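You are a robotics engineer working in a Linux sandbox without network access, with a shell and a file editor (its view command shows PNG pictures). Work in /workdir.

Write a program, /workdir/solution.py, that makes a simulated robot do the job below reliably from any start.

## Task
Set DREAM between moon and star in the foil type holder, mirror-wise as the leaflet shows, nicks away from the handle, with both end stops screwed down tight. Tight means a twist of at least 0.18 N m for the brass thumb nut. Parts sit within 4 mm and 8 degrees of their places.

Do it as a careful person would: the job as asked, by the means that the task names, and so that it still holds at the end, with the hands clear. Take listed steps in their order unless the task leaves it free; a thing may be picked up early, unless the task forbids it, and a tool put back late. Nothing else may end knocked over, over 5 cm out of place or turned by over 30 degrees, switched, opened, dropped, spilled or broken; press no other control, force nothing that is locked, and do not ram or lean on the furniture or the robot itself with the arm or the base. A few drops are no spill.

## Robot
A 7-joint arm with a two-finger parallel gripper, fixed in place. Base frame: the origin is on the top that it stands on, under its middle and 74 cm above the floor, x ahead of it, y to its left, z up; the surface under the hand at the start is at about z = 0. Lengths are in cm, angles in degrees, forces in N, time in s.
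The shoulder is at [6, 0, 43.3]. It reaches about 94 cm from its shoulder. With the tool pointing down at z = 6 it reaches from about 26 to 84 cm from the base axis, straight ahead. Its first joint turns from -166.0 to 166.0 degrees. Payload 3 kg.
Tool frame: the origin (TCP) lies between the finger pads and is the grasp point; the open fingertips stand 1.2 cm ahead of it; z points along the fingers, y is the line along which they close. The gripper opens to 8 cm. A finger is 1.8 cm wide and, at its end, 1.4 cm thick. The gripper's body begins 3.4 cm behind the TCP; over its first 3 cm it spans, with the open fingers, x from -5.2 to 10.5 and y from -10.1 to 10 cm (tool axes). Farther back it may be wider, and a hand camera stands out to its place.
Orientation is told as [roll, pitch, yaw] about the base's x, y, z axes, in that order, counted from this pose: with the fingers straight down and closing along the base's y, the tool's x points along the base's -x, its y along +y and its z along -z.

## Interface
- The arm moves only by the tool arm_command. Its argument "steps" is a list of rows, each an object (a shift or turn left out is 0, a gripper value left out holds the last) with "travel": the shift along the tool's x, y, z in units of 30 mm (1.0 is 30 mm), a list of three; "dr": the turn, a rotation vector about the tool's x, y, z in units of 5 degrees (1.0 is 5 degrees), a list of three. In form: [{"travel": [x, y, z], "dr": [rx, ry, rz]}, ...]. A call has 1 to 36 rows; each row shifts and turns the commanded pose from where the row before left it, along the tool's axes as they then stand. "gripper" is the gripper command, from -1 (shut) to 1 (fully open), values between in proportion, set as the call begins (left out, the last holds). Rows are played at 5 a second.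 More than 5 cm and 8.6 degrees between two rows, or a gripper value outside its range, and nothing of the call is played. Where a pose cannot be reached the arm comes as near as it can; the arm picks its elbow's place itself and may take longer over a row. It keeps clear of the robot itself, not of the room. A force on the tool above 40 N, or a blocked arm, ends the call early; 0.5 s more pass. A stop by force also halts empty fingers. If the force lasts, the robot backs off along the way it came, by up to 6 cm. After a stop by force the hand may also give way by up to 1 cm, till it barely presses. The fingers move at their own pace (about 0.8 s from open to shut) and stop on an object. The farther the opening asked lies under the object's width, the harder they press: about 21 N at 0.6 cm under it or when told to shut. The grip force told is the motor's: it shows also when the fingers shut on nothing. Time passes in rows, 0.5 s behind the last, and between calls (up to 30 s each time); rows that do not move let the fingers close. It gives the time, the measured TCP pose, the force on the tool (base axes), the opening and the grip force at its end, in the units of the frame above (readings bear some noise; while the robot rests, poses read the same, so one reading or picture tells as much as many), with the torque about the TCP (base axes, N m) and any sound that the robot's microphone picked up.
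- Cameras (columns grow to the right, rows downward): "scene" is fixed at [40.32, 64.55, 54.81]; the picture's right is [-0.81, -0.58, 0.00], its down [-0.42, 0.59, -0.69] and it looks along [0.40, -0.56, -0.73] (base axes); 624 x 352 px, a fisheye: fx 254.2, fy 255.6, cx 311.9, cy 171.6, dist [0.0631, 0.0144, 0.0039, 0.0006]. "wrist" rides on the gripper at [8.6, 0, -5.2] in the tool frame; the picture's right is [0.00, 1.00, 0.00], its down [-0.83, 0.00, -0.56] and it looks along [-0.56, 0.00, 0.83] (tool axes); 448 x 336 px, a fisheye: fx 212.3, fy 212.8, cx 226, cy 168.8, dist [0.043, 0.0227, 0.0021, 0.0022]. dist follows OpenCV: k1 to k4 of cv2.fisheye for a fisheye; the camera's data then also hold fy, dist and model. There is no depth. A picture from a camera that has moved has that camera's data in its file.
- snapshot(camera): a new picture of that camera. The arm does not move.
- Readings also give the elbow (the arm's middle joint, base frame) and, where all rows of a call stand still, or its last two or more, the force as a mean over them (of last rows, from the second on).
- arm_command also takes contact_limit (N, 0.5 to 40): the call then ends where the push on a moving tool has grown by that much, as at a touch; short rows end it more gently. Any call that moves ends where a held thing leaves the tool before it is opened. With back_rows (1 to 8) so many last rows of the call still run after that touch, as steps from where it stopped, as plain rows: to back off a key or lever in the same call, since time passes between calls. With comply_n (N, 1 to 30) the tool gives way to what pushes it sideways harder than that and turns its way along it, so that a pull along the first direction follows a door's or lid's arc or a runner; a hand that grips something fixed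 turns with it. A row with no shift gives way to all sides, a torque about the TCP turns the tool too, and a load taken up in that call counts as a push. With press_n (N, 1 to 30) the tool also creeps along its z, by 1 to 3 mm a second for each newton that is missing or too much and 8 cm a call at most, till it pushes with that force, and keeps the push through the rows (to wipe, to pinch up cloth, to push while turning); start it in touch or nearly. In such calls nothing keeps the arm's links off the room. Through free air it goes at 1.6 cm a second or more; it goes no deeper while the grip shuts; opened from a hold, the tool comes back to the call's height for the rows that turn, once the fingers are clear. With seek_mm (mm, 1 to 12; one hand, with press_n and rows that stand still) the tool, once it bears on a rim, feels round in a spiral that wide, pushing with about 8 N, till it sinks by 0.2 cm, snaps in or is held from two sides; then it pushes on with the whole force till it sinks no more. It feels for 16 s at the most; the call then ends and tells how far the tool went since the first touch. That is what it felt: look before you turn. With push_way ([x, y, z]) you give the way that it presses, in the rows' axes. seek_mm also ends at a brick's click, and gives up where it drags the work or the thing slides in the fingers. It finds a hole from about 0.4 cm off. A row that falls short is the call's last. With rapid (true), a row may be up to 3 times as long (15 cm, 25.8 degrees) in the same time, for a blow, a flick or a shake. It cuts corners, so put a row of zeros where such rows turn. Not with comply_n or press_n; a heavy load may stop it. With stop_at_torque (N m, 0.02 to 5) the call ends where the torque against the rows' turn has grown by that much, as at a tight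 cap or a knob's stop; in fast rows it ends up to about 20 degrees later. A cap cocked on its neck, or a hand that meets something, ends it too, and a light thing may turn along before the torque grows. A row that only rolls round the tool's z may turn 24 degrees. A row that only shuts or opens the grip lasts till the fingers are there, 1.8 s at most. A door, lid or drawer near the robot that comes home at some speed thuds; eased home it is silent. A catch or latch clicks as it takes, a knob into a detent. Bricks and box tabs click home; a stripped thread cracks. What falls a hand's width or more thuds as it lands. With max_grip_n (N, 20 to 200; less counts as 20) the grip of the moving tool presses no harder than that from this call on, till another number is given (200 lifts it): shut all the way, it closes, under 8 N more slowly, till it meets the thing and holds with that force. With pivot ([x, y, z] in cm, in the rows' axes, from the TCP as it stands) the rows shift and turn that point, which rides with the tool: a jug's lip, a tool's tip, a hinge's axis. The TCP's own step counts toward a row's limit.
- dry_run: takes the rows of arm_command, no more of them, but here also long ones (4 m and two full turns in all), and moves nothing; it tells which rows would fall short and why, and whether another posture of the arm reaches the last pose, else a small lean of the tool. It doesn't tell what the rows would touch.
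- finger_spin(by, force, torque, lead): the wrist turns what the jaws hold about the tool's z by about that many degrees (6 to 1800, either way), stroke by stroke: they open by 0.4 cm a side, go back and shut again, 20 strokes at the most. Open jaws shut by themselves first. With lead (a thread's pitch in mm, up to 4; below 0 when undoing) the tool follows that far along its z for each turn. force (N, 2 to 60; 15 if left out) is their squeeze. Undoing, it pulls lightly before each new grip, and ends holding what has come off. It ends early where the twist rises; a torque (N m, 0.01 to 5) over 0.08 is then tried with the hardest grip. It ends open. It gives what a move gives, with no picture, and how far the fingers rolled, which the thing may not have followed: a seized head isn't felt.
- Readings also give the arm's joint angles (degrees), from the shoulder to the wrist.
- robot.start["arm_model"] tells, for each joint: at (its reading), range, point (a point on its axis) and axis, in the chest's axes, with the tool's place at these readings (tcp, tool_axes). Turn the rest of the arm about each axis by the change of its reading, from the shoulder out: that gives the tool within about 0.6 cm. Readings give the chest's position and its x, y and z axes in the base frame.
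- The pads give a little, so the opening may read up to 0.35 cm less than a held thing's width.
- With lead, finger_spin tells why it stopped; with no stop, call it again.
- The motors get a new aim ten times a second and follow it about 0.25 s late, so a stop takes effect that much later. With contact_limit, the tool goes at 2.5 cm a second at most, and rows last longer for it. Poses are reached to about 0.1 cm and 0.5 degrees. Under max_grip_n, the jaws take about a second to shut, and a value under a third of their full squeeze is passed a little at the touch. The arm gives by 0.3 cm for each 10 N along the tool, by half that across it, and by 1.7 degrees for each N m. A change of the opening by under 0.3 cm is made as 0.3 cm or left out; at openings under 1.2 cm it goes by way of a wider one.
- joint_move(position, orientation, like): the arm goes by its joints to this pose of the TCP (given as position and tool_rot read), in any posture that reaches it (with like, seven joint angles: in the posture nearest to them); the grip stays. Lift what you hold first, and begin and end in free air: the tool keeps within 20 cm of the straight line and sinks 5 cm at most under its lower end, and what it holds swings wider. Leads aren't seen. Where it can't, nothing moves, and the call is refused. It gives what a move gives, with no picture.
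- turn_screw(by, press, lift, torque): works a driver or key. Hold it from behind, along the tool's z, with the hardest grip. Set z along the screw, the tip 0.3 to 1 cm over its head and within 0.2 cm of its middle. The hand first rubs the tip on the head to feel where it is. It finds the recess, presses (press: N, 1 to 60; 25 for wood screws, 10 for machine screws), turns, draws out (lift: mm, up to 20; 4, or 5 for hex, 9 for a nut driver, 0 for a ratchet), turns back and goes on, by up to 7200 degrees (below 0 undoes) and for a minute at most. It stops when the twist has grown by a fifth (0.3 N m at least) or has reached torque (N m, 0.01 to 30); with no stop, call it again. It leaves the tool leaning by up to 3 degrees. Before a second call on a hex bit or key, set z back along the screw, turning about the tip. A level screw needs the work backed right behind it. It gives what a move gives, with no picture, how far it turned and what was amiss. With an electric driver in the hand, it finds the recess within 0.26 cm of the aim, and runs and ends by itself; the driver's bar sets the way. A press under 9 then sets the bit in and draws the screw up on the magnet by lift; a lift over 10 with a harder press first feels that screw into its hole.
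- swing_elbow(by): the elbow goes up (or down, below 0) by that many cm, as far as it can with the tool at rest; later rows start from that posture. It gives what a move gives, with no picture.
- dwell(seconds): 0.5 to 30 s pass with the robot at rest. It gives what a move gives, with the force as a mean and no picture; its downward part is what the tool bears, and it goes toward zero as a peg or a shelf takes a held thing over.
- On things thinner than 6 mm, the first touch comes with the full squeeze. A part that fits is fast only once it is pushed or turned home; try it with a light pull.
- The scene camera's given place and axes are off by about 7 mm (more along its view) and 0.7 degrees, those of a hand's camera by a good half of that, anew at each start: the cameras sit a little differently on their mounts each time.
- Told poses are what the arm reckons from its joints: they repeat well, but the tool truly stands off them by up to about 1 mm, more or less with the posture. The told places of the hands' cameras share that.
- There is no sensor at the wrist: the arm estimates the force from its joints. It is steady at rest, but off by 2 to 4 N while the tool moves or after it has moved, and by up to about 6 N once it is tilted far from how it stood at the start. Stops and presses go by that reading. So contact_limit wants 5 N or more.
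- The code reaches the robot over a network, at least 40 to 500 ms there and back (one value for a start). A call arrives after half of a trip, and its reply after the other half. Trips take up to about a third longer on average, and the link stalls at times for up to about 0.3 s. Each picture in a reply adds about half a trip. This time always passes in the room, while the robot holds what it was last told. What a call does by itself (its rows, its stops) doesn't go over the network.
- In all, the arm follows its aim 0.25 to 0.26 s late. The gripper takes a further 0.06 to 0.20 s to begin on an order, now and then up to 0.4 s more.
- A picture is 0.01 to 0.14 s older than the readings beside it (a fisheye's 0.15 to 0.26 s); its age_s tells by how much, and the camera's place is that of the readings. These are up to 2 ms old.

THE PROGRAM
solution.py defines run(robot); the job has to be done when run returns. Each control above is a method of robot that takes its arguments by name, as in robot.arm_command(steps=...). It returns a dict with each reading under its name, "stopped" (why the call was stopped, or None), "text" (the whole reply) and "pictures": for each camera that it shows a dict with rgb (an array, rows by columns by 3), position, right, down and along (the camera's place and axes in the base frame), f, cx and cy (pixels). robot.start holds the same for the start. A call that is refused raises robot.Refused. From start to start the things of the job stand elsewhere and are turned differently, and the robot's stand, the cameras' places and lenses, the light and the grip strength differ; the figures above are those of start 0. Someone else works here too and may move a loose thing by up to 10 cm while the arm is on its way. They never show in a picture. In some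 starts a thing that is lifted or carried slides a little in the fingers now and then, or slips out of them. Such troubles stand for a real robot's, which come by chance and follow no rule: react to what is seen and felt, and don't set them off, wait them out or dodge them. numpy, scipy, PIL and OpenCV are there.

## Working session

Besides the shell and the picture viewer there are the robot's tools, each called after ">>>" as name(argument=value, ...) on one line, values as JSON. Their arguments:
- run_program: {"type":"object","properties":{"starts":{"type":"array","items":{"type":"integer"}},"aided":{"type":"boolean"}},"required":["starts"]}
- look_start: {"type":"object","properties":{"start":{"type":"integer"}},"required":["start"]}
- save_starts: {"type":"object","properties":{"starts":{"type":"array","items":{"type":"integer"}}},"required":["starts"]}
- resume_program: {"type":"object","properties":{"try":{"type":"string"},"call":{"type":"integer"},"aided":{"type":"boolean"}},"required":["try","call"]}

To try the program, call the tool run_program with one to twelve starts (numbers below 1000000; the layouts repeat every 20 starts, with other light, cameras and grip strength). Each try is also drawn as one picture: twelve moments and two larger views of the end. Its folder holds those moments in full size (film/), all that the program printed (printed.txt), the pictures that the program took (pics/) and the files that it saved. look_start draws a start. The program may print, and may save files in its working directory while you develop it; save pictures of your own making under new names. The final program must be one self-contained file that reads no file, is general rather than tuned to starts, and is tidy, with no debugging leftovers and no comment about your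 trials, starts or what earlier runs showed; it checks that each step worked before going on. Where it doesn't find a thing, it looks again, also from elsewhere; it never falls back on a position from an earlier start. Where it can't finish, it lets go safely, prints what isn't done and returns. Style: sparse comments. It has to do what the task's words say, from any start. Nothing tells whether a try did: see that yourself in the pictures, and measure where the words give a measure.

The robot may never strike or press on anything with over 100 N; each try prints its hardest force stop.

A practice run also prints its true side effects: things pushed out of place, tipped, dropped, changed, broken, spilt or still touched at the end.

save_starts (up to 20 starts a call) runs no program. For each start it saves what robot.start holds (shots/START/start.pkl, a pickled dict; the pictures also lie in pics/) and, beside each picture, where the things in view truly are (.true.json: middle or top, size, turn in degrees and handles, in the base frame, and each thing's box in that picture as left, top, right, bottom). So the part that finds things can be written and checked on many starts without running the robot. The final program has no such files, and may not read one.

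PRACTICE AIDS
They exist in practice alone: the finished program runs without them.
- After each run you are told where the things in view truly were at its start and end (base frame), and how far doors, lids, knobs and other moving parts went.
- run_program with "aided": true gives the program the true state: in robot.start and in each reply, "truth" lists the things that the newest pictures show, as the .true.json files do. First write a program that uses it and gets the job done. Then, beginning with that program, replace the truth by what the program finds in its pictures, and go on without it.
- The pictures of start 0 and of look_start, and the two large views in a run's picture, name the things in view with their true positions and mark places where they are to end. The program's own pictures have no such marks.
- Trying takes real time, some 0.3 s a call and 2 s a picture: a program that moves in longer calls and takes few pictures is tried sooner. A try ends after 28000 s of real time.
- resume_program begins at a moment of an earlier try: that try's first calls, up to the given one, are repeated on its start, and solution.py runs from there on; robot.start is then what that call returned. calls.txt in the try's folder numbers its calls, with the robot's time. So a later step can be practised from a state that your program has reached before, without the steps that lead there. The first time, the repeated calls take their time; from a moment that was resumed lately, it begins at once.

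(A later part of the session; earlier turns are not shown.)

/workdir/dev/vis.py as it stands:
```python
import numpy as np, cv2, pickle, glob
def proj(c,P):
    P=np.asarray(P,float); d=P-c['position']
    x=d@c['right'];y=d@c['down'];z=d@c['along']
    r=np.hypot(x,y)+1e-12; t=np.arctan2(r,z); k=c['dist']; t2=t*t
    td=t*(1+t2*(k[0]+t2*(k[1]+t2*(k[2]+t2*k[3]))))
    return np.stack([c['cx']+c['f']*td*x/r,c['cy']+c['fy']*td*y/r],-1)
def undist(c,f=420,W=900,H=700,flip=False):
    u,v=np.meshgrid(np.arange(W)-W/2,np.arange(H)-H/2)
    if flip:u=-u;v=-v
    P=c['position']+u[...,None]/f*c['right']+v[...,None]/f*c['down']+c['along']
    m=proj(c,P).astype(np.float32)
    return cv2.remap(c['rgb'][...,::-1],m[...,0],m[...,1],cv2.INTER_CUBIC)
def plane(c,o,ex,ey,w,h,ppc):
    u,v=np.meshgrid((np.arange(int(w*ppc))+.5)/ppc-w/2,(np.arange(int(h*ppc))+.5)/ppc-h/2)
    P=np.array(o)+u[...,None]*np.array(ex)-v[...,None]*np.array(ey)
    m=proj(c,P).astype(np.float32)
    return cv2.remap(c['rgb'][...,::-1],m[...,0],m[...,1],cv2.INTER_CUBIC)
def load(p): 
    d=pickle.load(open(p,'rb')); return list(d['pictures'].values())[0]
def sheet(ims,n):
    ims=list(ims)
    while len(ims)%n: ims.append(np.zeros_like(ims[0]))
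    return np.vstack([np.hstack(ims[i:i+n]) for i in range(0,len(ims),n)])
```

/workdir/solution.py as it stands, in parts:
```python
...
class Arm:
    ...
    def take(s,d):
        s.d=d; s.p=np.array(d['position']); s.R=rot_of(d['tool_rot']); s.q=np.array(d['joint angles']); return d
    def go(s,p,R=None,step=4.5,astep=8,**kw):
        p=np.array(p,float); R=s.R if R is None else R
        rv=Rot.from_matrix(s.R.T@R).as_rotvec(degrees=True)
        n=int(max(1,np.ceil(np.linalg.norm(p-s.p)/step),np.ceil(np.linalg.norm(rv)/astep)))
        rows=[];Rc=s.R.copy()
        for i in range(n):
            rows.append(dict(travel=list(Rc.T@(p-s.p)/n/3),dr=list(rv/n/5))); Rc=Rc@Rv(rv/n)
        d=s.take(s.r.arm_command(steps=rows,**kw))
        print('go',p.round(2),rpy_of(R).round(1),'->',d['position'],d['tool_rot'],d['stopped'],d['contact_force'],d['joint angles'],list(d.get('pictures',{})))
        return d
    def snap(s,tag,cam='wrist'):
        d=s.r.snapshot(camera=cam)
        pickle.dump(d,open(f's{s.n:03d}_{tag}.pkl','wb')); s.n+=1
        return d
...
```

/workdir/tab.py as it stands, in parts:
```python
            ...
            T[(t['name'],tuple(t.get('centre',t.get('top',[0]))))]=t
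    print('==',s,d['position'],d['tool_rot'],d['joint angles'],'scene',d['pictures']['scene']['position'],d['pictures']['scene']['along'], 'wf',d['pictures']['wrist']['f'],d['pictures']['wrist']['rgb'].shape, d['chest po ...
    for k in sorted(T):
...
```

View /workdir/v/a.png

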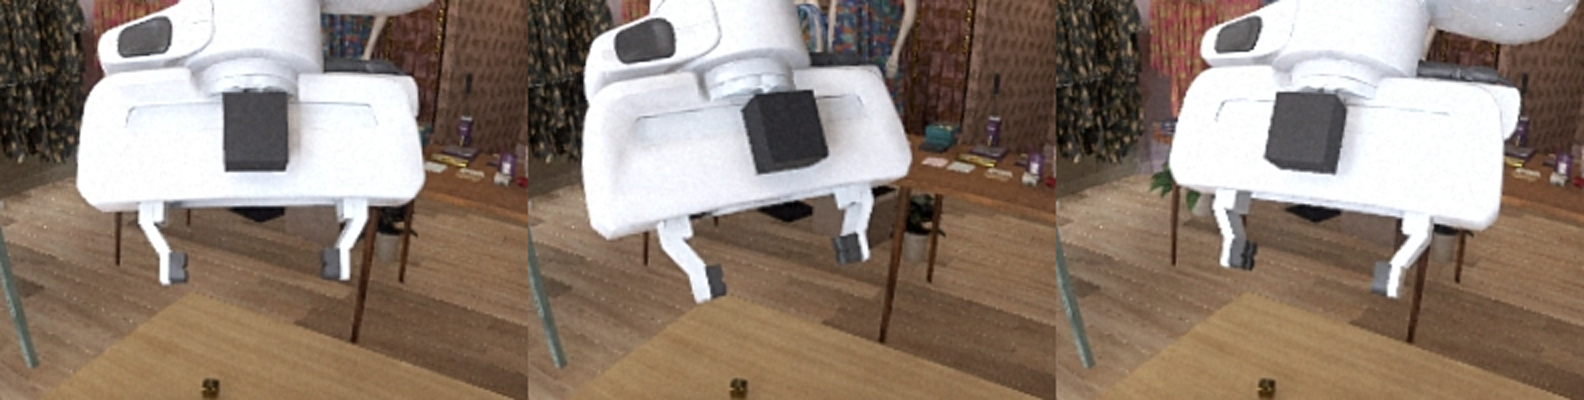

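```bash
cd /workdir
mkdir -p src && cat > src/a_geom.py <<'E'
"""Sets DREAM between moon and star in the foil type holder. Lengths in cm, angles in degrees."""
import itertools

import cv2
import numpy as np
from scipy import ndimage
from scipy.spatial.transform import Rotation

X, Y, Z = np.eye(3)
inv = np.linalg.inv
norm = np.linalg.norm


class Trouble(Exception):
    """A step did not work; the caller may try it another way."""


# ---------------------------------------------------------------- geometry

def turn(v):
    return Rotation.from_rotvec(np.asarray(v, float), degrees=True).as_matrix()


def turn_of(R):
    return Rotation.from_matrix(R).as_rotvec(degrees=True)


def pose(p=(0, 0, 0), R=None):
    T = np.eye(4)
    T[:3, 3] = p
    if R is not None:
        T[:3, :3] = R
    return T


def flat(x, y, z, yaw=0.0):
    return pose((x, y, z), turn(Z * yaw))


def shifted(T, by):
    return pose(T[:3, 3] + by, T[:3, :3])


def apply(T, P):
    return np.asarray(P, float) @ T[:3, :3].T + T[:3, 3]


def heading(v):
    return float(np.degrees(np.arctan2(v[1], v[0])))


def wrap(a, low=-180.0):
    return (a - low) % 360 + low


def unit(v):
    return v / (norm(v, axis=-1, keepdims=True) + 1e-12)


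def angle(u, v):
    return float(np.degrees(np.arccos(np.clip(unit(u) @ unit(v), -1, 1))))


def apart(A, B):
    return norm(A[:3, 3] - B[:3, 3]), norm(turn_of(A[:3, :3].T @ B[:3, :3]))


class Solid:
    """A box, or a cylinder about its own z."""

    def __init__(self, T, half, round_=False):
        self.T, self.half, self.round = T, np.asarray(half, float), round_

    def moved(self, T):
        return Solid(T @ self.T, self.half, self.round)

    def local(self, P):
        return (P - self.T[:3, 3]) @ self.T[:3, :3]

    def distance(self, P):
        q = self.local(P)
        d = np.abs(q) - self.half
        if self.round:
            d = np.stack([np.hypot(q[..., 0], q[..., 1]) - self.half[0], d[..., 2]], -1)
        return norm(np.maximum(d, 0), axis=-1) + np.minimum(d.max(-1), 0)

    def hides(self, eye, P, grow=0.0):
        o = self.local(eye)
        d = self.local(P) - o + 1e-9
        half = self.half + grow
        a, b = (-half - o) / d, (half - o) / d
        near, far = np.minimum(a, b).max(-1), np.maximum(a, b).min(-1)
        if self.round:
            dd = (d[..., :2] ** 2).sum(-1)
            mid = -(d[..., :2] @ o[:2]) / dd
            span = np.sqrt(np.maximum(mid ** 2 - (o[:2] @ o[:2] - half[0] ** 2) / dd, 0))
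            near, far = np.maximum(near, mid - span), np.minimum(far, mid + span)
        return (near < far) & (near < 1) & (far > 0)

    def surface(self, step):
        ticks = [np.linspace(-h, h, int(np.ceil(2 * h / step)) + 1) for h in self.half]
        P = np.stack(np.meshgrid(*ticks), -1).reshape(-1, 3)
        P = P[(np.abs(P) > self.half - 1e-6).any(1)]
        if self.round:
            P[:, :2] = unit(P[:, :2]) * np.abs(P[:, :2]).max(1, keepdims=True)
        return apply(self.T, P)


def box(xs, ys, zs):
    spans = np.array([xs, ys, zs], float)
    return Solid(pose(spans.mean(1)), np.abs(spans[:, 1] - spans[:, 0]) / 2)


def drum(x, y, radius, zs):
    return Solid(pose((x, y, np.mean(zs))), (radius, radius, (zs[1] - zs[0]) / 2), True)


def clearance(P, solids, cap=3.0):
    """Least distance from the points to the solids, up to cap."""
    low, high = P.min(0), P.max(0)
    for s in solids:
        reach = np.abs(s.T[:3, :3]) @ s.half + max(cap, 0)
        a, b = s.T[:3, 3] - reach, s.T[:3, 3] + reach
        if (a < high).all() and (b > low).all():
            Q = P[P[:, 2] < b[2]]
            Q = Q[((Q > a) & (Q < b)).all(1)]
            if len(Q):
                cap = min(cap, s.distance(Q).min())
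    return cap


# ---------------------------------------------------------------- the robot's own shape

TOOL_DOWN = np.diag([-1.0, 1.0, -1.0])
SHOULDER = np.array([6.0, 0.0, 43.3])
POLE = np.array([-17.5, 16.5, 0.0])
POLE_BEARING = heading(POLE - SHOULDER)
STAND = [box((-20.2, 14.4), (-22, 22), (6.2, 10)), box((-14, 10), (-16, 16), (0, 6.2)),
         drum(*POLE[:2], 3.0, (10, 120)), drum(*POLE[:2], 4.7, (10, 11.2)), drum(4, 0, 11, (10, 50))]
TABLE = box((-200, 200), (-200, 200), (-5, 0))
MOUNT = pose((8.6, 0, -5.2), turn(Y * -34.25) @ turn(Z * 90))
HAND = [box((-2.1, 2.1), (-10.1, 10.1), (-10.5, -3.4)), box((-5.3, -3), (-1.6, 1.6), (-8, -3.9)),
        Solid(MOUNT @ pose((0, 0, -1.2)), (1.25, 1.25, 1.25)), box((2, 8), (-0.6, 0.6), (-9.5, -6.5))]
WRIST = [drum(0, 0, 4.8, (-29, -10)), box((-3, 3), (-9, 0), (-13.5, -10))]
HAND_POINTS = np.vstack([s.surface(1.0) for s in HAND] + [s.surface(2.0) for s in WRIST])


def fingers(opening):
    parts = [((-0.9, 0.9), (0, 1.4), (-0.95, 1.2)), ((-1, 1), (0.8, 2.1), (-1.6, -0.6)),
             ((-1.1, 1.1), (1.1, 2.65), (-3.4, -1.4))]
    return [box(xs, side * (opening / 2 + np.array(ys)), zs) for side in (-1, 1) for xs, ys, zs in parts]


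FINGER_POINTS = np.vstack([s.surface(0.45) for s in fingers(0)[3:]])


def finger_points(opening):
    P = FINGER_POINTS + Y * opening / 2
    return np.vstack([P, P * (1, -1, 1)])
E
cat > src/d_arm.py <<'E'


# ---------------------------------------------------------------- moving the arm

def polar(T):
    """Bearing, radius and height about the shoulder, wrist roll, and the lean about two level axes."""
    d = T[:3, 3] - SHOULDER
    bearing = wrap(heading(d), POLE_BEARING - 360)
    R = turn(Z * -bearing) @ T[:3, :3]
    lean = unit(np.cross(-Z, R[:, 2])) * angle(-Z, R[:, 2])
    roll = wrap(-heading((turn(-lean) @ R @ TOOL_DOWN)[:, 0]), -225)
    return np.array([bearing, np.hypot(*d[:2]), T[2, 3], roll, lean[0], lean[1]])


def from_polar(s):
    swing = turn(Z * s[0])
    place = SHOULDER * (1, 1, 0) + swing[:, 0] * s[1] + Z * s[2]
    return pose(place, swing @ turn((s[4], s[5], 0)) @ turn(Z * -s[3]) @ TOOL_DOWN)


def strain(T):
    """0 where the arm reaches a pose with ease, 1 and more at the end of its reach."""
    axis = T[:3, 2]
    flange = T[:3, 3] - 20.7 * axis - SHOULDER
    wrist = flange - 8.8 * unit(flange - axis * (flange @ axis))
    span = norm(wrist)
    if not 20 < span < 71.8:
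        return 2.0
    slope = np.degrees(np.arcsin(-wrist[2] / span) + np.arccos((span ** 2 + 476) / (78.56 * span))) + 12.1
    bend = 90 - slope - np.degrees(np.arctan2(axis @ unit(wrist * (1, 1, 0)), -axis[2]))
    roll = abs(polar(T)[3] + 45)
    return max(0, (span - 66) / 5.2, (26 - span) / 5, (-bend - 15) / 18, (roll - 125) / 33)


def glide(states):
    """Poses along straight lines between polar states."""
    path = []
    for a, b in zip(states, states[1:]):
        d = b - a
        length = norm([np.radians(d[0]) * max(a[1], b[1]), d[1], d[2]])
        n = int(np.ceil(max(length / 3.0, (abs(d[0] - d[3]) + norm(d[4:])) / 7.5, 1e-3)))
        path += [from_polar(a + d * (i + 1) / n) for i in range(n)]
    return path


def row(A, B):
    step = inv(A) @ B
    return {"travel": (step[:3, 3] / 3).tolist(), "dr": (turn_of(step[:3, :3]) / 5).tolist()}


class Arm:
    def __init__(self, robot):
        self.robot = robot
        self.aim = None
        self.note(robot.start, True)

    def note(self, reply, new_aim=False):
        self.reply = reply
        R = Rotation.from_euler("xyz", reply["tool_rot"], degrees=True).as_matrix() @ TOOL_DOWN
        self.T = pose(reply["position"], R)
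        self.opening = reply["gripper_width"]
        self.force = np.array(reply.get("mean force", reply["contact_force"]))
        self.stopped = reply["stopped"]
        self.astray = not new_aim and bool((np.array(apart(self.aim, self.T)) > (0.6, 2.5)).any())
        if new_aim or self.stopped or self.astray:
            self.aim = self.T
        return reply

    def follow(self, path, step=4.5, rest=0, **options):
        """Goes through the poses; False where it was stopped or fell short."""
        rows, at = [], self.aim
        for goal in path:
            far, wide = apart(at, goal)
            n = max(1, int(np.ceil(max(far / step, wide / 8.0))))
            start, spin = at, turn_of(at[:3, :3].T @ goal[:3, :3])
            for k in np.arange(1, n + 1) / n:
                T = pose(start[:3, 3] * (1 - k) + goal[:3, 3] * k, start[:3, :3] @ turn(spin * k))
                rows.append((row(at, T), T))
                at = T
        rows += [({}, at)] * rest
        for i in range(0, len(rows), 36):
            chunk = rows[i:i + 36]
            reply = self.robot.arm_command(steps=[r for r, _ in chunk], **options)
            self.aim = chunk[-1][1]
            self.note(reply)
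            LOG('  mv', len(chunk), chunk[-1][1][:3, 3], self.T[:3, 3] - chunk[-1][1][:3, 3], reply['tool_rot'], 'F', self.force, 'w', self.opening, options, self.stopped, 'ASTRAY' * self.astray, EXTRA(reply))  #D
            if self.stopped or self.astray:
                return False
        return True

    def move(self, T, **options):
        return self.follow([T], **options)

    def settle(self, T, within=0.035):
        """Corrects the aim until the measured pose is the one asked."""
        for _ in range(3):
            far, wide = apart(self.T, T)
            if far < within and wide < 0.5:
                break
            fix = turn(turn_of(T[:3, :3] @ self.T[:3, :3].T) * (0.7 if wide > 0.4 else 0))
            self.move(pose(self.aim[:3, 3] + (T[:3, 3] - self.T[:3, 3]) * 0.8, fix @ self.aim[:3, :3]), rest=1)

    def grip(self, opening):
        self.follow([], rest=1, gripper=float(np.clip(opening / 4 - 1, -1, 1)))

    def can_follow(self, path):
        path = path[::-1][::len(path) // 36 + 1][::-1]
        try:
            reply = self.robot.dry_run(steps=[row(A, B) for A, B in zip([self.aim] + path, path)])
        except self.robot.Refused:
            return False
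        short = reply.get("would fall short")
        if short: LOG('  dry', len(path), path[-1][:3, 3], str(short)[:12], str(short)[str(short).find('('):][:150])  #D
        return not short

    def routes(self, start, goal, solids, load=None):
        """Ways round the robot that keep the hand and its load off the solids, shortest first."""
        body = np.vstack([HAND_POINTS, finger_points(self.opening)[::3]] + ([] if load is None else [load]))
        ends = [(T, clearance(apply(T, body), solids) - 0.15) for T in (start, goal)]
        a, b = polar(start), polar(goal)
        weight = np.array([0.7, 1, 1.5, 0.12, 0.2, 0.2])
        rng = np.random.default_rng(0)
        ways = [[a, b]]
        for _ in range(160):
            height = max(a[2], b[2]) + rng.choice([0, 0, 2, 5, 10, 22])
            vias = []
            for share in np.sort(rng.choice([0, 0, 0.15, 0.5, 0.85, 1, 1], rng.integers(1, 4))):
                via = a + (b - a) * share
                via[1] += (rng.uniform(33, 46) - via[1]) * rng.choice([0, 0.5, 1])
                via[2] = min(height, 42)
                via[3] = a[3] + (b[3] - a[3]) * rng.choice([share, share, 0, 1])
                via[4:] *= rng.choice([0, 1, 1])
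                vias.append(via)
            ways.append([a, *vias, b])
        ways.sort(key=lambda w: norm(np.diff(w, axis=0) * weight, axis=1).sum() + len(w))

        def free(T):
            need = min([1.5] + [room + 0.15 * norm(T[:3, 3] - E[:3, 3]) for E, room in ends])
            return strain(T) < 1.15 and clearance(apply(T, body), solids, 1.6) >= need

        for way in ways:
            path = glide(way)
            if all(free(path[i]) for i in rng.permutation(len(path))):
                yield path

    def travel(self, goal, solids, load=None, onward=(), tries=3):
        """Goes to goal by a free way from which the onward poses can be reached; False if there is none."""
        for path in itertools.islice(self.routes(self.aim, goal, solids, load), 0, tries * 4, 4):
            if self.can_follow(path + list(onward)):
                if not self.follow(path, rest=2):
                    raise Trouble(f"the arm stopped on its way ({self.stopped or 'out of reach'})")
                return True
        return False
E
cat > src/dev.py <<'E'


import time as _time, pickle as _pickle
_LOGF = None
_CALLS = [0]
def LOG(*a):
    global _LOGF
    if _LOGF is None: _LOGF = open('log.txt', 'w', buffering=1)
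    def f(v):
        if isinstance(v, np.ndarray):
            if v.shape == (4, 4): return f'<{f(v[:3, 3])} yaw {heading(v[:3, 0]):.1f} up {f(v[:3, 2])}>'
            return str(np.round(v, 2).tolist()).replace(' ', '')
        if isinstance(v, (float, np.floating)): return f'{v:.2f}'
        return str(v)
    print(f'{_CALLS[0]}|{_time.process_time():.0f}', *[f(v) for v in a if not (v is None or (isinstance(v, (str, dict)) and not v))], file=_LOGF)
def EXTRA(r):
    known = ('stopped', 'text', 'time_s', 'position', 'tool_rot', 'contact_force', 'torque', 'gripper_width', 'grip_force', 'joint angles', 'elbow', "joints allow a turn about the tool's z of", 'chest position', 'chest axes', 'truth', 'pictures', 'mean force')
    return {k: v for k, v in r.items() if k not in known}
class Spy:
    def __init__(s, r):
        s._r = r; s.start = r.start; s.Refused = r.Refused; s.last = r.start; s.truth = {}; s.f = open('shots.pkl', 'wb'); s.see(r.start)
    def see(s, d):
        for t in d.get('truth') or []:
            if 'centre' in t: s.truth[t['name'], round(t['centre'][0]), round(t['centre'][1])] = t
    def __getattr__(s, n):
        def call(**k):
            _CALLS[0] += 1
            d = getattr(s._r, n)(**k)
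            s.see(d)
            if 'position' in d: s.last = d
            if n == 'snapshot':
                c = dict(list(d['pictures'].values())[0]); c['rgb'] = cv2.imencode('.png', c['rgb'])[1]
                _pickle.dump(dict(call=_CALLS[0], pic=c, truth=d.get('truth'), tag=s.__dict__.get('tag'), **{k: s.last[k] for k in ('position', 'tool_rot', 'gripper_width', 'joint angles', 'time_s')}), s.f); s.f.flush()
            return d
        return call
E
cat > src/x_collect.py <<'E'


def true_solids(r):
    out = list(STAND) + [TABLE]
    for t in r.truth.values():
        T = flat(*t['centre'], t['yaw'])
        if 'leaflet' in t['name']:
            out.append(Solid(T @ pose((0, -2.9, 0), turn(X * -27)), (21, .6, 15)))
        else: out.append(Solid(T, np.array(t['size']) / 2))
    return out
def run(robot):
    r = Spy(robot); arm = Arm(r); rng = np.random.default_rng(int(abs(robot.start['position'][0]) * 100))
    def snap(tag): r.tag = tag; r.snapshot(camera='wrist')
    arm.move(shifted(arm.T, Z * (38 - arm.T[2, 3])))
    high = STAND + [box((-200, 200), (-200, 200), (0, 30))]
    for s in [(b, 34, 38, w, 0, 0) for b, w in ((-5, 0), (20, 0), (45, 0), (70, 0), (95, 0), (112, -25))] + [(b, 55, 35, w, 0, 0) for b, w in ((120, -70), (105, 0), (80, 0), (55, 0), (35, 0), (12, 0))]:
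        T = from_polar(np.array(s, float))
        if s[1] > 50: T = T @ pose(R=turn(Y * 18))
        if arm.travel(T, high): snap('far')
        else: LOG('NO', s)
    for w in (4, 0, 8):
        arm.grip(w); arm.follow([], rest=1); snap('fing')
    def look(p, dist, tag, yaw=None, leans=(0, 15, 34)):
        solids = true_solids(r); C = []
        for y in range(0, 360, 20):
            for lean in leans:
                R = turn(Z * y) @ TOOL_DOWN @ turn(Y * lean)
                T = pose(np.array(p) - R @ apply(MOUNT, Z * dist), R)
                if strain(T) < .9: C.append((abs(wrap(y - yaw)) / 60 + strain(T) * 2 + leans.index(lean) * .5, len(C), T))
        n = 0
        for _, _, T in sorted(C):
            P = apply(T, np.vstack([HAND_POINTS, finger_points(8)]))
            if clearance(P, solids) < 1.8 or any(s.hides(apply(T @ MOUNT, (0, 0, 0)), np.array([p]), .8)[0] for s in STAND): continue
            if arm.travel(T, solids, tries=2): snap(tag); LOG(tag, arm.reply['joint angles']); return
            n += 1
            if n > 3: break
        LOG('NOLOOK', tag, p)
    things = sorted([t for t in r.truth.values() if any(k in t['name'] for k in ('type board', 'holder', 'stop', 'nut', 'star orn', 'letter r'))], key=lambda t: -wrap(heading(np.array(t['centre']) - SHOULDER), -215))
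    for t in things:
        p = t['centre']; az = heading(np.array(p) - SHOULDER)
        if 'holder' in t['name']:
            look(p, 24, 'holder', az, (20, 0, 34))
            H = flat(*p, t['yaw'])
            look(apply(H, (8, -3.9, 0)), 16, 'holder', t['yaw']); look(apply(H, (-8, -3.9, 0)), 16, 'holder', t['yaw'] + 180)
        elif 'second' in t['name']:
            for y, l in ((0, (20, 0)), (-80, (0, 20)), (90, (34, 15)), (170, (20, 34))): look(p, 20, 'board', az + y, l)
        elif 'board' in t['name']:
            look(p, 22, 'board', az, (34, 20, 45)); look(p, 22, 'board', az + 170, (20, 34, 0))
        else:
            look(p, 14, t['name'], rng.uniform(0, 360))
            if t['tilt'] > 3: look(p, 14, t['name'], rng.uniform(0, 360))
E
cat > build.py <<'E'
import sys,re,glob
args=sys.argv[1:]
final='final' in args
files=[a for a in args if a!='final'] or [f[4:-3] for f in sorted(glob.glob('src/[a-w]_*.py'))]
if files[0]=='+': files=[f[4:-3] for f in sorted(glob.glob('src/[a-w]_*.py'))]+files[1:]
if not final: files.insert(1,'dev')
t=''.join(open(f'src/{f}.py').read() for f in files)
if final: t=''.join(l for l in t.splitlines(True) if not l.rstrip().endswith('#D'))
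open('solution.py','w').write(t); compile(t,'solution.py','exec'); print(len(t.splitlines()),'lines')
E
python3 build.py a_geom d_arm x_collect && python3 -c "
from solution import *
print(MOUNT.round(2),len(HAND_POINTS),len(finger_points(3)),HAND[2].surface(3).round(1))
T=from_polar(np.array([50,40,10,-30,10,20.]));print(polar(T))
for p in ([84,0,6],[26,0,6],[2.2,28,8.4],[76.3,27,7.5]): print(strain(pose(p,TOOL_DOWN)))
"
```

```text
398 lines
[[ 0.   -0.83 -0.56  8.6 ]
 [ 1.    0.    0.    0.  ]
 [ 0.   -0.56  0.83 -5.2 ]
 [ 0.    0.    0.    1.  ]] 1170 652 [[11.  -1.2 -6.5]
 [ 9.6 -1.2 -4.5]
 [11.   1.2 -6.5]
 [ 9.6  1.2 -4.5]
 [ 8.9 -1.2 -7.9]
 [ 7.5 -1.2 -5.9]
 [ 8.9  1.2 -7.9]
 [ 7.5  1.2 -5.9]]
[ 50.  40.  10. -30.  10.  20.]
0.9929216794851105
1.1950031210997942
0.5372314241197456
0.4229403603346536
```

>>> run_program(starts=[3,5], aided=true)

```text
start 3: the program ran to its end; ended at 126 s after 95 calls; force stops 0; side effects: none; picture: runs/006_start3/film.png
truly, at the start (base frame, cm): foil type holder middle [28.0, 30.0, 1.7], turned 0.0 degrees; star ornament middle [44.6, 24.2, 1.2], turned 143.0 degrees; brass letter m middle [-7.6, 30.1, 2.4], turned 177.0 degrees; brass letter a middle [51.4, 23.7, 2.4], turned -6.0 degrees; brass letter e middle [-0.7, 29.4, 2.4], turned 0.0 degrees; brass letter r middle [-11.8, 23.8, 2.4], turned -12.0 degrees; brass letter d middle [61.8, 30.5, 2.4], turned -84.0 degrees; moon ornament middle [-4.8, 23.1, 2.4], turned 81.0 degrees; black end stop middle [-8.1, 38.0, 2.5], turned -6.0 degrees; black end stop middle [50.1, 40.0, 2.5], turned 127.0 degrees; brass thumb nut middle [-12.2, 48.0, 1.0], turned -141.0 degrees; brass thumb nut middle [49.3, 28.4, 2.2], turned 82.0 degrees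; brass letter l middle [54.8, 30.4, 2.4], turned -177.0 degrees; brass letter p middle [58.4, 23.8, 2.4], turned -3.0 degrees; second type board middle [58.3, 31.3, 0.6], turned 0.0 degrees; foil type leaflet middle [32.1, 58.2, 13.3], turned 3.0 degrees
truly, at the end (base frame, cm): foil type holder middle [28.0, 30.0, 1.7], turned 0.0 degrees; star ornament middle [44.6, 24.2, 1.2], turned 143.0 degrees; brass letter m middle [-7.6, 30.1, 2.4], turned 177.0 degrees; brass letter a middle [51.4, 23.7, 2.4], turned -6.0 degrees; brass letter e middle [-0.7, 29.4, 2.4], turned 0.0 degrees; brass letter r middle [-11.8, 23.8, 2.4], turned -12.0 degrees; brass letter d middle [61.8, 30.5, 2.4], turned -84.0 degrees; moon ornament middle [-4.8, 23.1, 2.4], turned 81.0 degrees; black end stop middle [-8.1, 38.0, 2.5], turned -6.0 degrees; black end stop middle [50.1, 40.0, 2.5], turned 127.0 degrees; brass thumb nut middle [-12.2, 48.0, 1.0], turned -141.0 degrees; brass thumb nut middle [49.3, 28.4, 2.2], turned 82.0 degrees; brass letter l middle [54.8, 30.4, 2.4], turned -177.0 degrees; second type board middle [58.3, 31.3, 0.6], turned 0.0 degrees; brass letter p middle [58.4, 23.8, 2.4], turned -3.0 degrees; foil type leaflet middle [32.1, 58.2, 13.3], turned 3.0 degrees

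start 5: the program crashed; ended at 58 s after 46 calls; force stops 0; side effects: none; picture: runs/006_start5/film.png
truly, at the start (base frame, cm): foil type holder middle [-1.4, 33.9, 1.7], turned 45.0 degrees; star ornament middle [23.2, 39.1, 1.2], turned -83.0 degrees; brass letter m middle [-29.1, 9.4, 2.4], turned -128.0 degrees; brass letter a middle [20.6, 45.7, 2.4], turned 41.0 degrees; brass letter e middle [-24.5, 14.7, 2.4], turned 55.0 degrees; brass letter r middle [-26.4, 2.4, 2.4], turned 43.0 degrees; brass letter d middle [22.9, 58.0, 2.4], turned -37.0 degrees; moon ornament middle [-21.8, 7.6, 2.4], turned 136.0 degrees; black end stop middle [-37.0, 11.2, 2.5], turned 179.0 degrees; black end stop middle [11.6, 57.3, 2.5], turned 47.0 degrees; brass thumb nut middle [2.7, 64.6, 1.0], turned -14.0 degrees; foil type leaflet middle [-21.0, 53.6, 13.3], turned 45.0 degrees; brass letter l middle [18.1, 52.9, 2.4], turned -130.0 degrees; second type board middle [20.0, 56.0, 0.6], turned 47.0 degrees; brass letter p middle [25.4, 50.8, 2.4], turned 44.0 degrees
truly, at the end (base frame, cm): foil type holder middle [-1.4, 33.9, 1.7], turned 45.0 degrees; star ornament middle [23.2, 39.1, 1.2], turned -83.0 degrees; brass letter a middle [20.6, 45.7, 2.4], turned 41.0 degrees; brass letter d middle [22.9, 58.0, 2.4], turned -37.0 degrees; black end stop middle [-37.0, 11.2, 2.5], turned 179.0 degrees; black end stop middle [11.6, 57.3, 2.5], turned 47.0 degrees
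Traceback (most recent call last):
  File "solution.py", line 389, in run
    look(p, 24, 'holder', az, (20, 0, 34))
    ~~~~^^^^^^^^^^^^^^^^^^^^^^^^^^^^^^^^^^
  File "solution.py", line 371, in look
    solids = true_solids(r); C = []
  File "solution.py", line 353, in true_solids
    T = flat(*t['centre'], t['yaw'])
                           ~^^^^^^^
KeyError: 'yaw'
```

```bash
cd /workdir; ls runs; grep -v ' mv ' runs/00[67]*/log.txt | cut -d: -f2- | cut -c1-200; grep -h ASTRAY runs/00[67]*/log.txt
```

```text
002_start1
003_start0
004_start7
005_start7
006_start3
006_start5
20|1   dry 10 [-21.5,47.63,35.0] row 7, 8, 9, (row 7: the arm would meet the robot's body; short by 2.2 cm and 6.0 degrees; another posture of the arm reaches the last pose)
21|1   dry 10 [-21.5,47.63,35.0] row 7, 8, 9, (row 7: the arm would meet the robot's body; short by 1.8 cm and 5.0 degrees; another posture of the arm reaches the last pose)
22|1   dry 11 [-21.5,47.63,35.0] row 8, 9, 10 (row 8: the arm would meet the robot's body; short by 2.1 cm and 6.0 degrees; another posture of the arm reaches the last pose)
22|1 NO (120, 55, 35, -70, 0, 0)
50|1 brass letter r [113.6, 29.7, 2.0, 144.1, 30.0, 38.4, 6.9]
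53|1 brass thumb nut [113.5, 37.3, -2.3, 129.2, 7.1, 13.7, 64.4]
56|1 black end stop [73.4, 32.3, 24.6, 144.8, -67.9, 13.6, -98.1]
59|1 board [83.1, 25.0, 21.2, 137.6, -7.0, 53.3, 11.2]
62|1 board [57.7, 20.9, 36.1, 155.9, -60.6, 13.6, -128.0]
65|1 holder [47.2, 12.3, 6.7, 146.9, -5.1, 40.7, -1.6]
68|1 holder [43.7, 25.2, -0.6, 152.7, 7.8, 2.1, 35.3]
71|1 holder [71.9, 25.8, -24.7, 159.5, -72.8, -11.1, -58.2]
74|1 black end stop [14.0, 46.8, 26.3, 112.8, -40.2, 29.7, -131.1]
77|1 brass thumb nut [43.3, 36.7, -8.0, 128.1, 17.7, 16.0, 19.6]
80|1 star ornament [8.2, 35.0, 15.5, 138.3, -47.8, 11.4, -111.6]
83|1 star ornament [33.2, 33.3, -0.5, 139.3, 3.4, 7.7, -10.5]
86|1 board [36.1, 49.1, -5.2, 89.7, 1.5, 61.2, -9.0]
89|1 board [50.0, 40.4, -15.8, 113.2, 21.8, 29.3, 58.7]
92|2 board [51.4, 45.3, -10.8, 103.3, -35.6, 46.5, -48.7]
95|2 board [23.1, 38.4, 1.3, 120.5, -59.7, 2.4, -116.7]
20|0   dry 10 [-21.5,47.63,35.0] row 7, 8, 9, (row 7: the arm would meet the robot's body; short by 1.9 cm and 5.0 degrees; another posture of the arm reaches the last pose)
21|1   dry 10 [-21.5,47.63,35.0] row 7, 8, 9, (row 7: the arm would meet the robot's body; short by 1.8 cm and 5.0 degrees; another posture of the arm reaches the last pose)
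22|1   dry 11 [-21.5,47.63,35.0] row 8, 9, 10 (row 8: the arm would meet the robot's body; short by 1.8 cm and 5.0 degrees; another posture of the arm reaches the last pose)
22|1 NO (120, 55, 35, -70, 0, 0)
```

```bash
cd /workdir; cat >> dev/vis.py <<'E'
def shots(run):
    f=open(glob.glob(f'/workdir/runs/{run}/shots.pkl')[-1],'rb'); out=[]
    while True:
        try: d=pickle.load(f)
        except Exception: break
        d['pic']['rgb']=cv2.imdecode(d['pic']['rgb'],1); out.append(d)
    return out
E
sed -i "s/T = flat(\*t\['centre'\], t\['yaw'\])/T = flat(*t['centre'], t.get('yaw', 0))/" src/x_collect.py; cd dev; python3 -c "
from vis import *
S=shots('006_start3')
print([s['tag'][:5] for s in S])
cv2.imwrite('../v/a.png',sheet([S[i]['pic']['rgb'][::-1,::-1,::-1] for i in (0,1,2,3,4,5,7,9,14,17,18,19,24,25,26,28)],4))
print({t['name'] for s in shots('006_start5') for t in s['truth'] if 'yaw' not in t})
"
```

```text
['far', 'far', 'far', 'far', 'far', 'far', 'far', 'far', 'far', 'far', 'far', 'fing', 'fing', 'fing', 'brass', 'brass', 'black', 'board', 'board', 'holde', 'holde', 'holde', 'black', 'brass', 'star ', 'star ', 'board', 'board', 'board', 'board']
{'ten dollar note'}
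```

View /workdir/v/a.png

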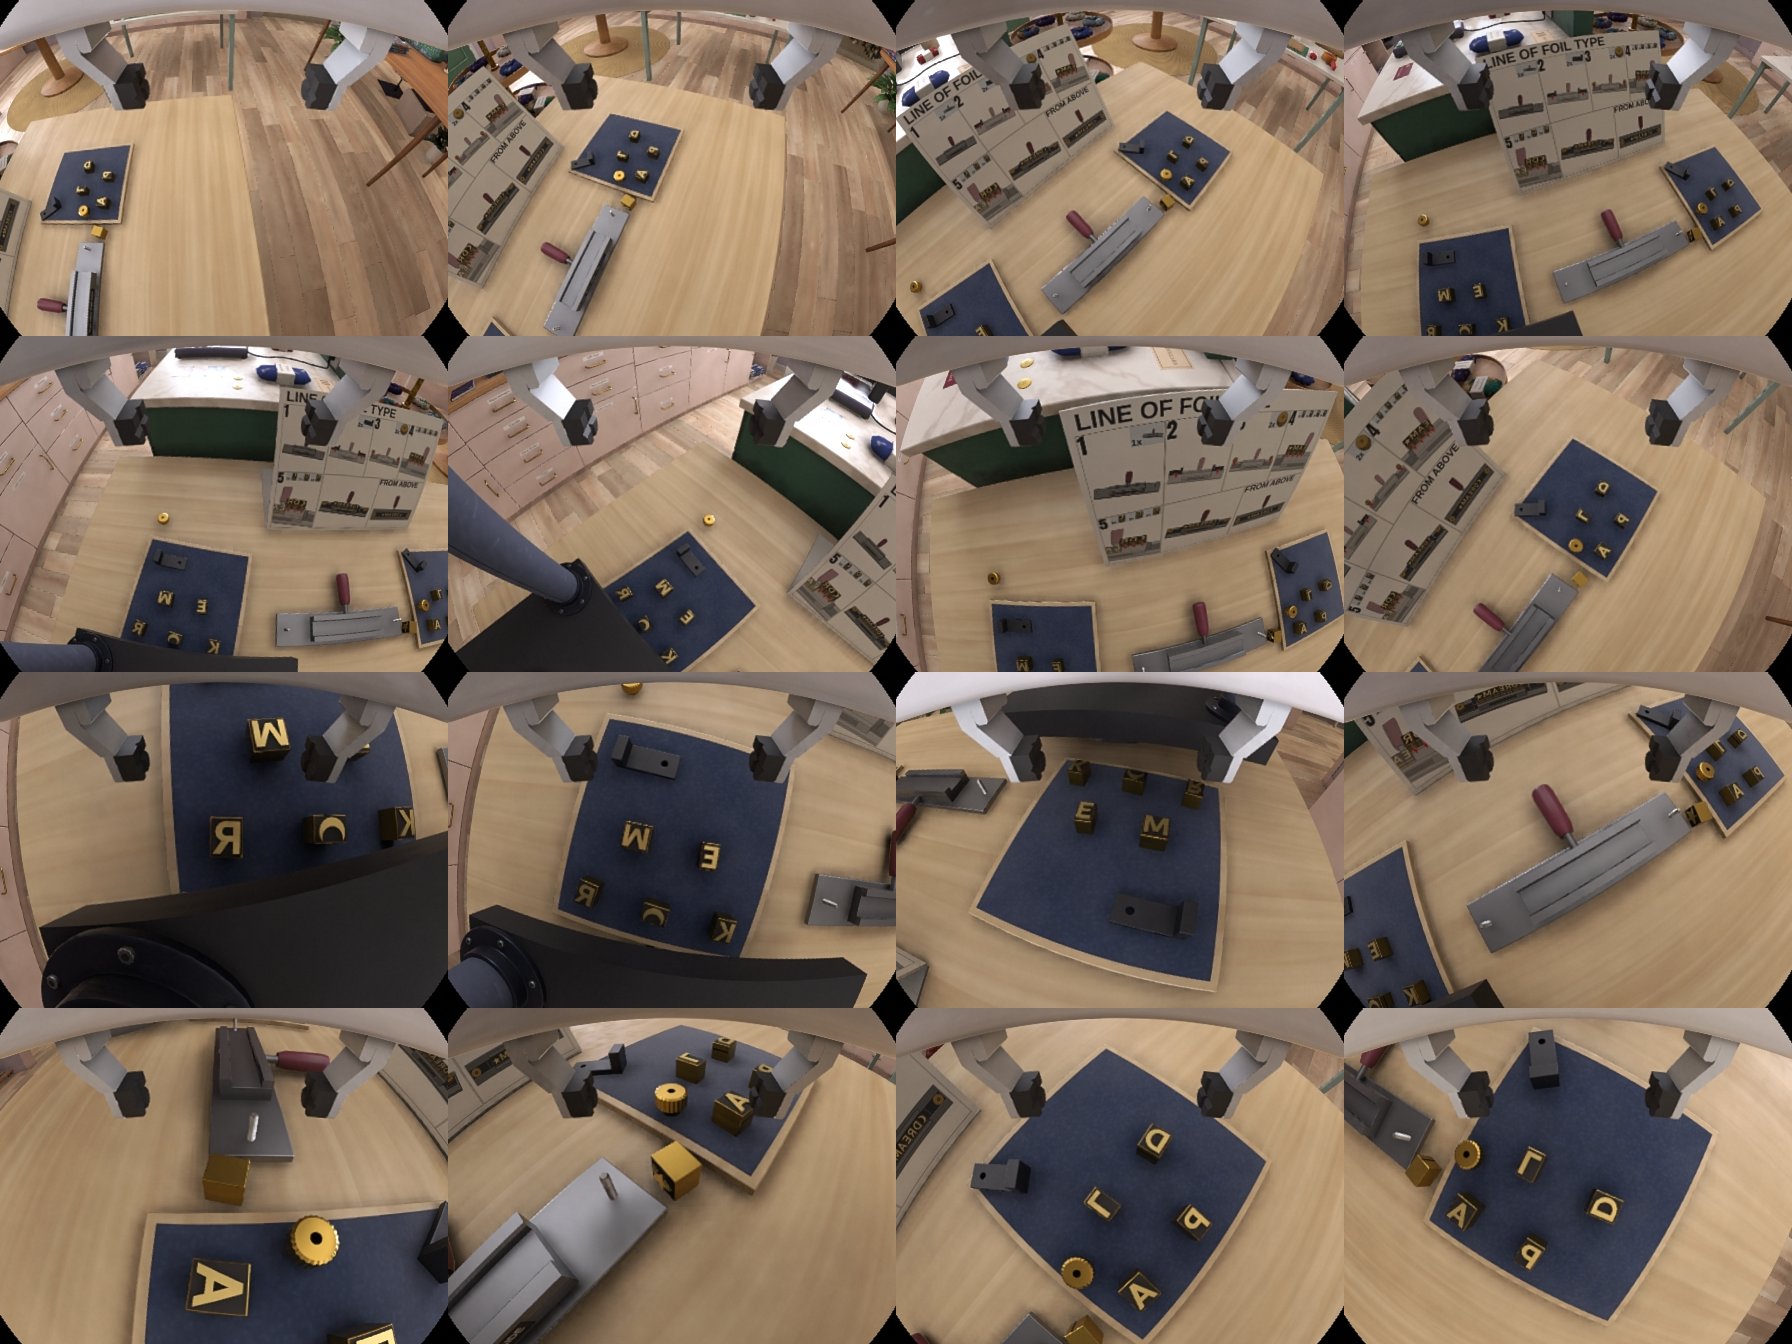

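```bash
cd /workdir; python3 build.py a_geom d_arm x_collect
df -h . | tail -1
```

```text
398 lines
/dev/vda        252G  1.5G   80G   2% /
```

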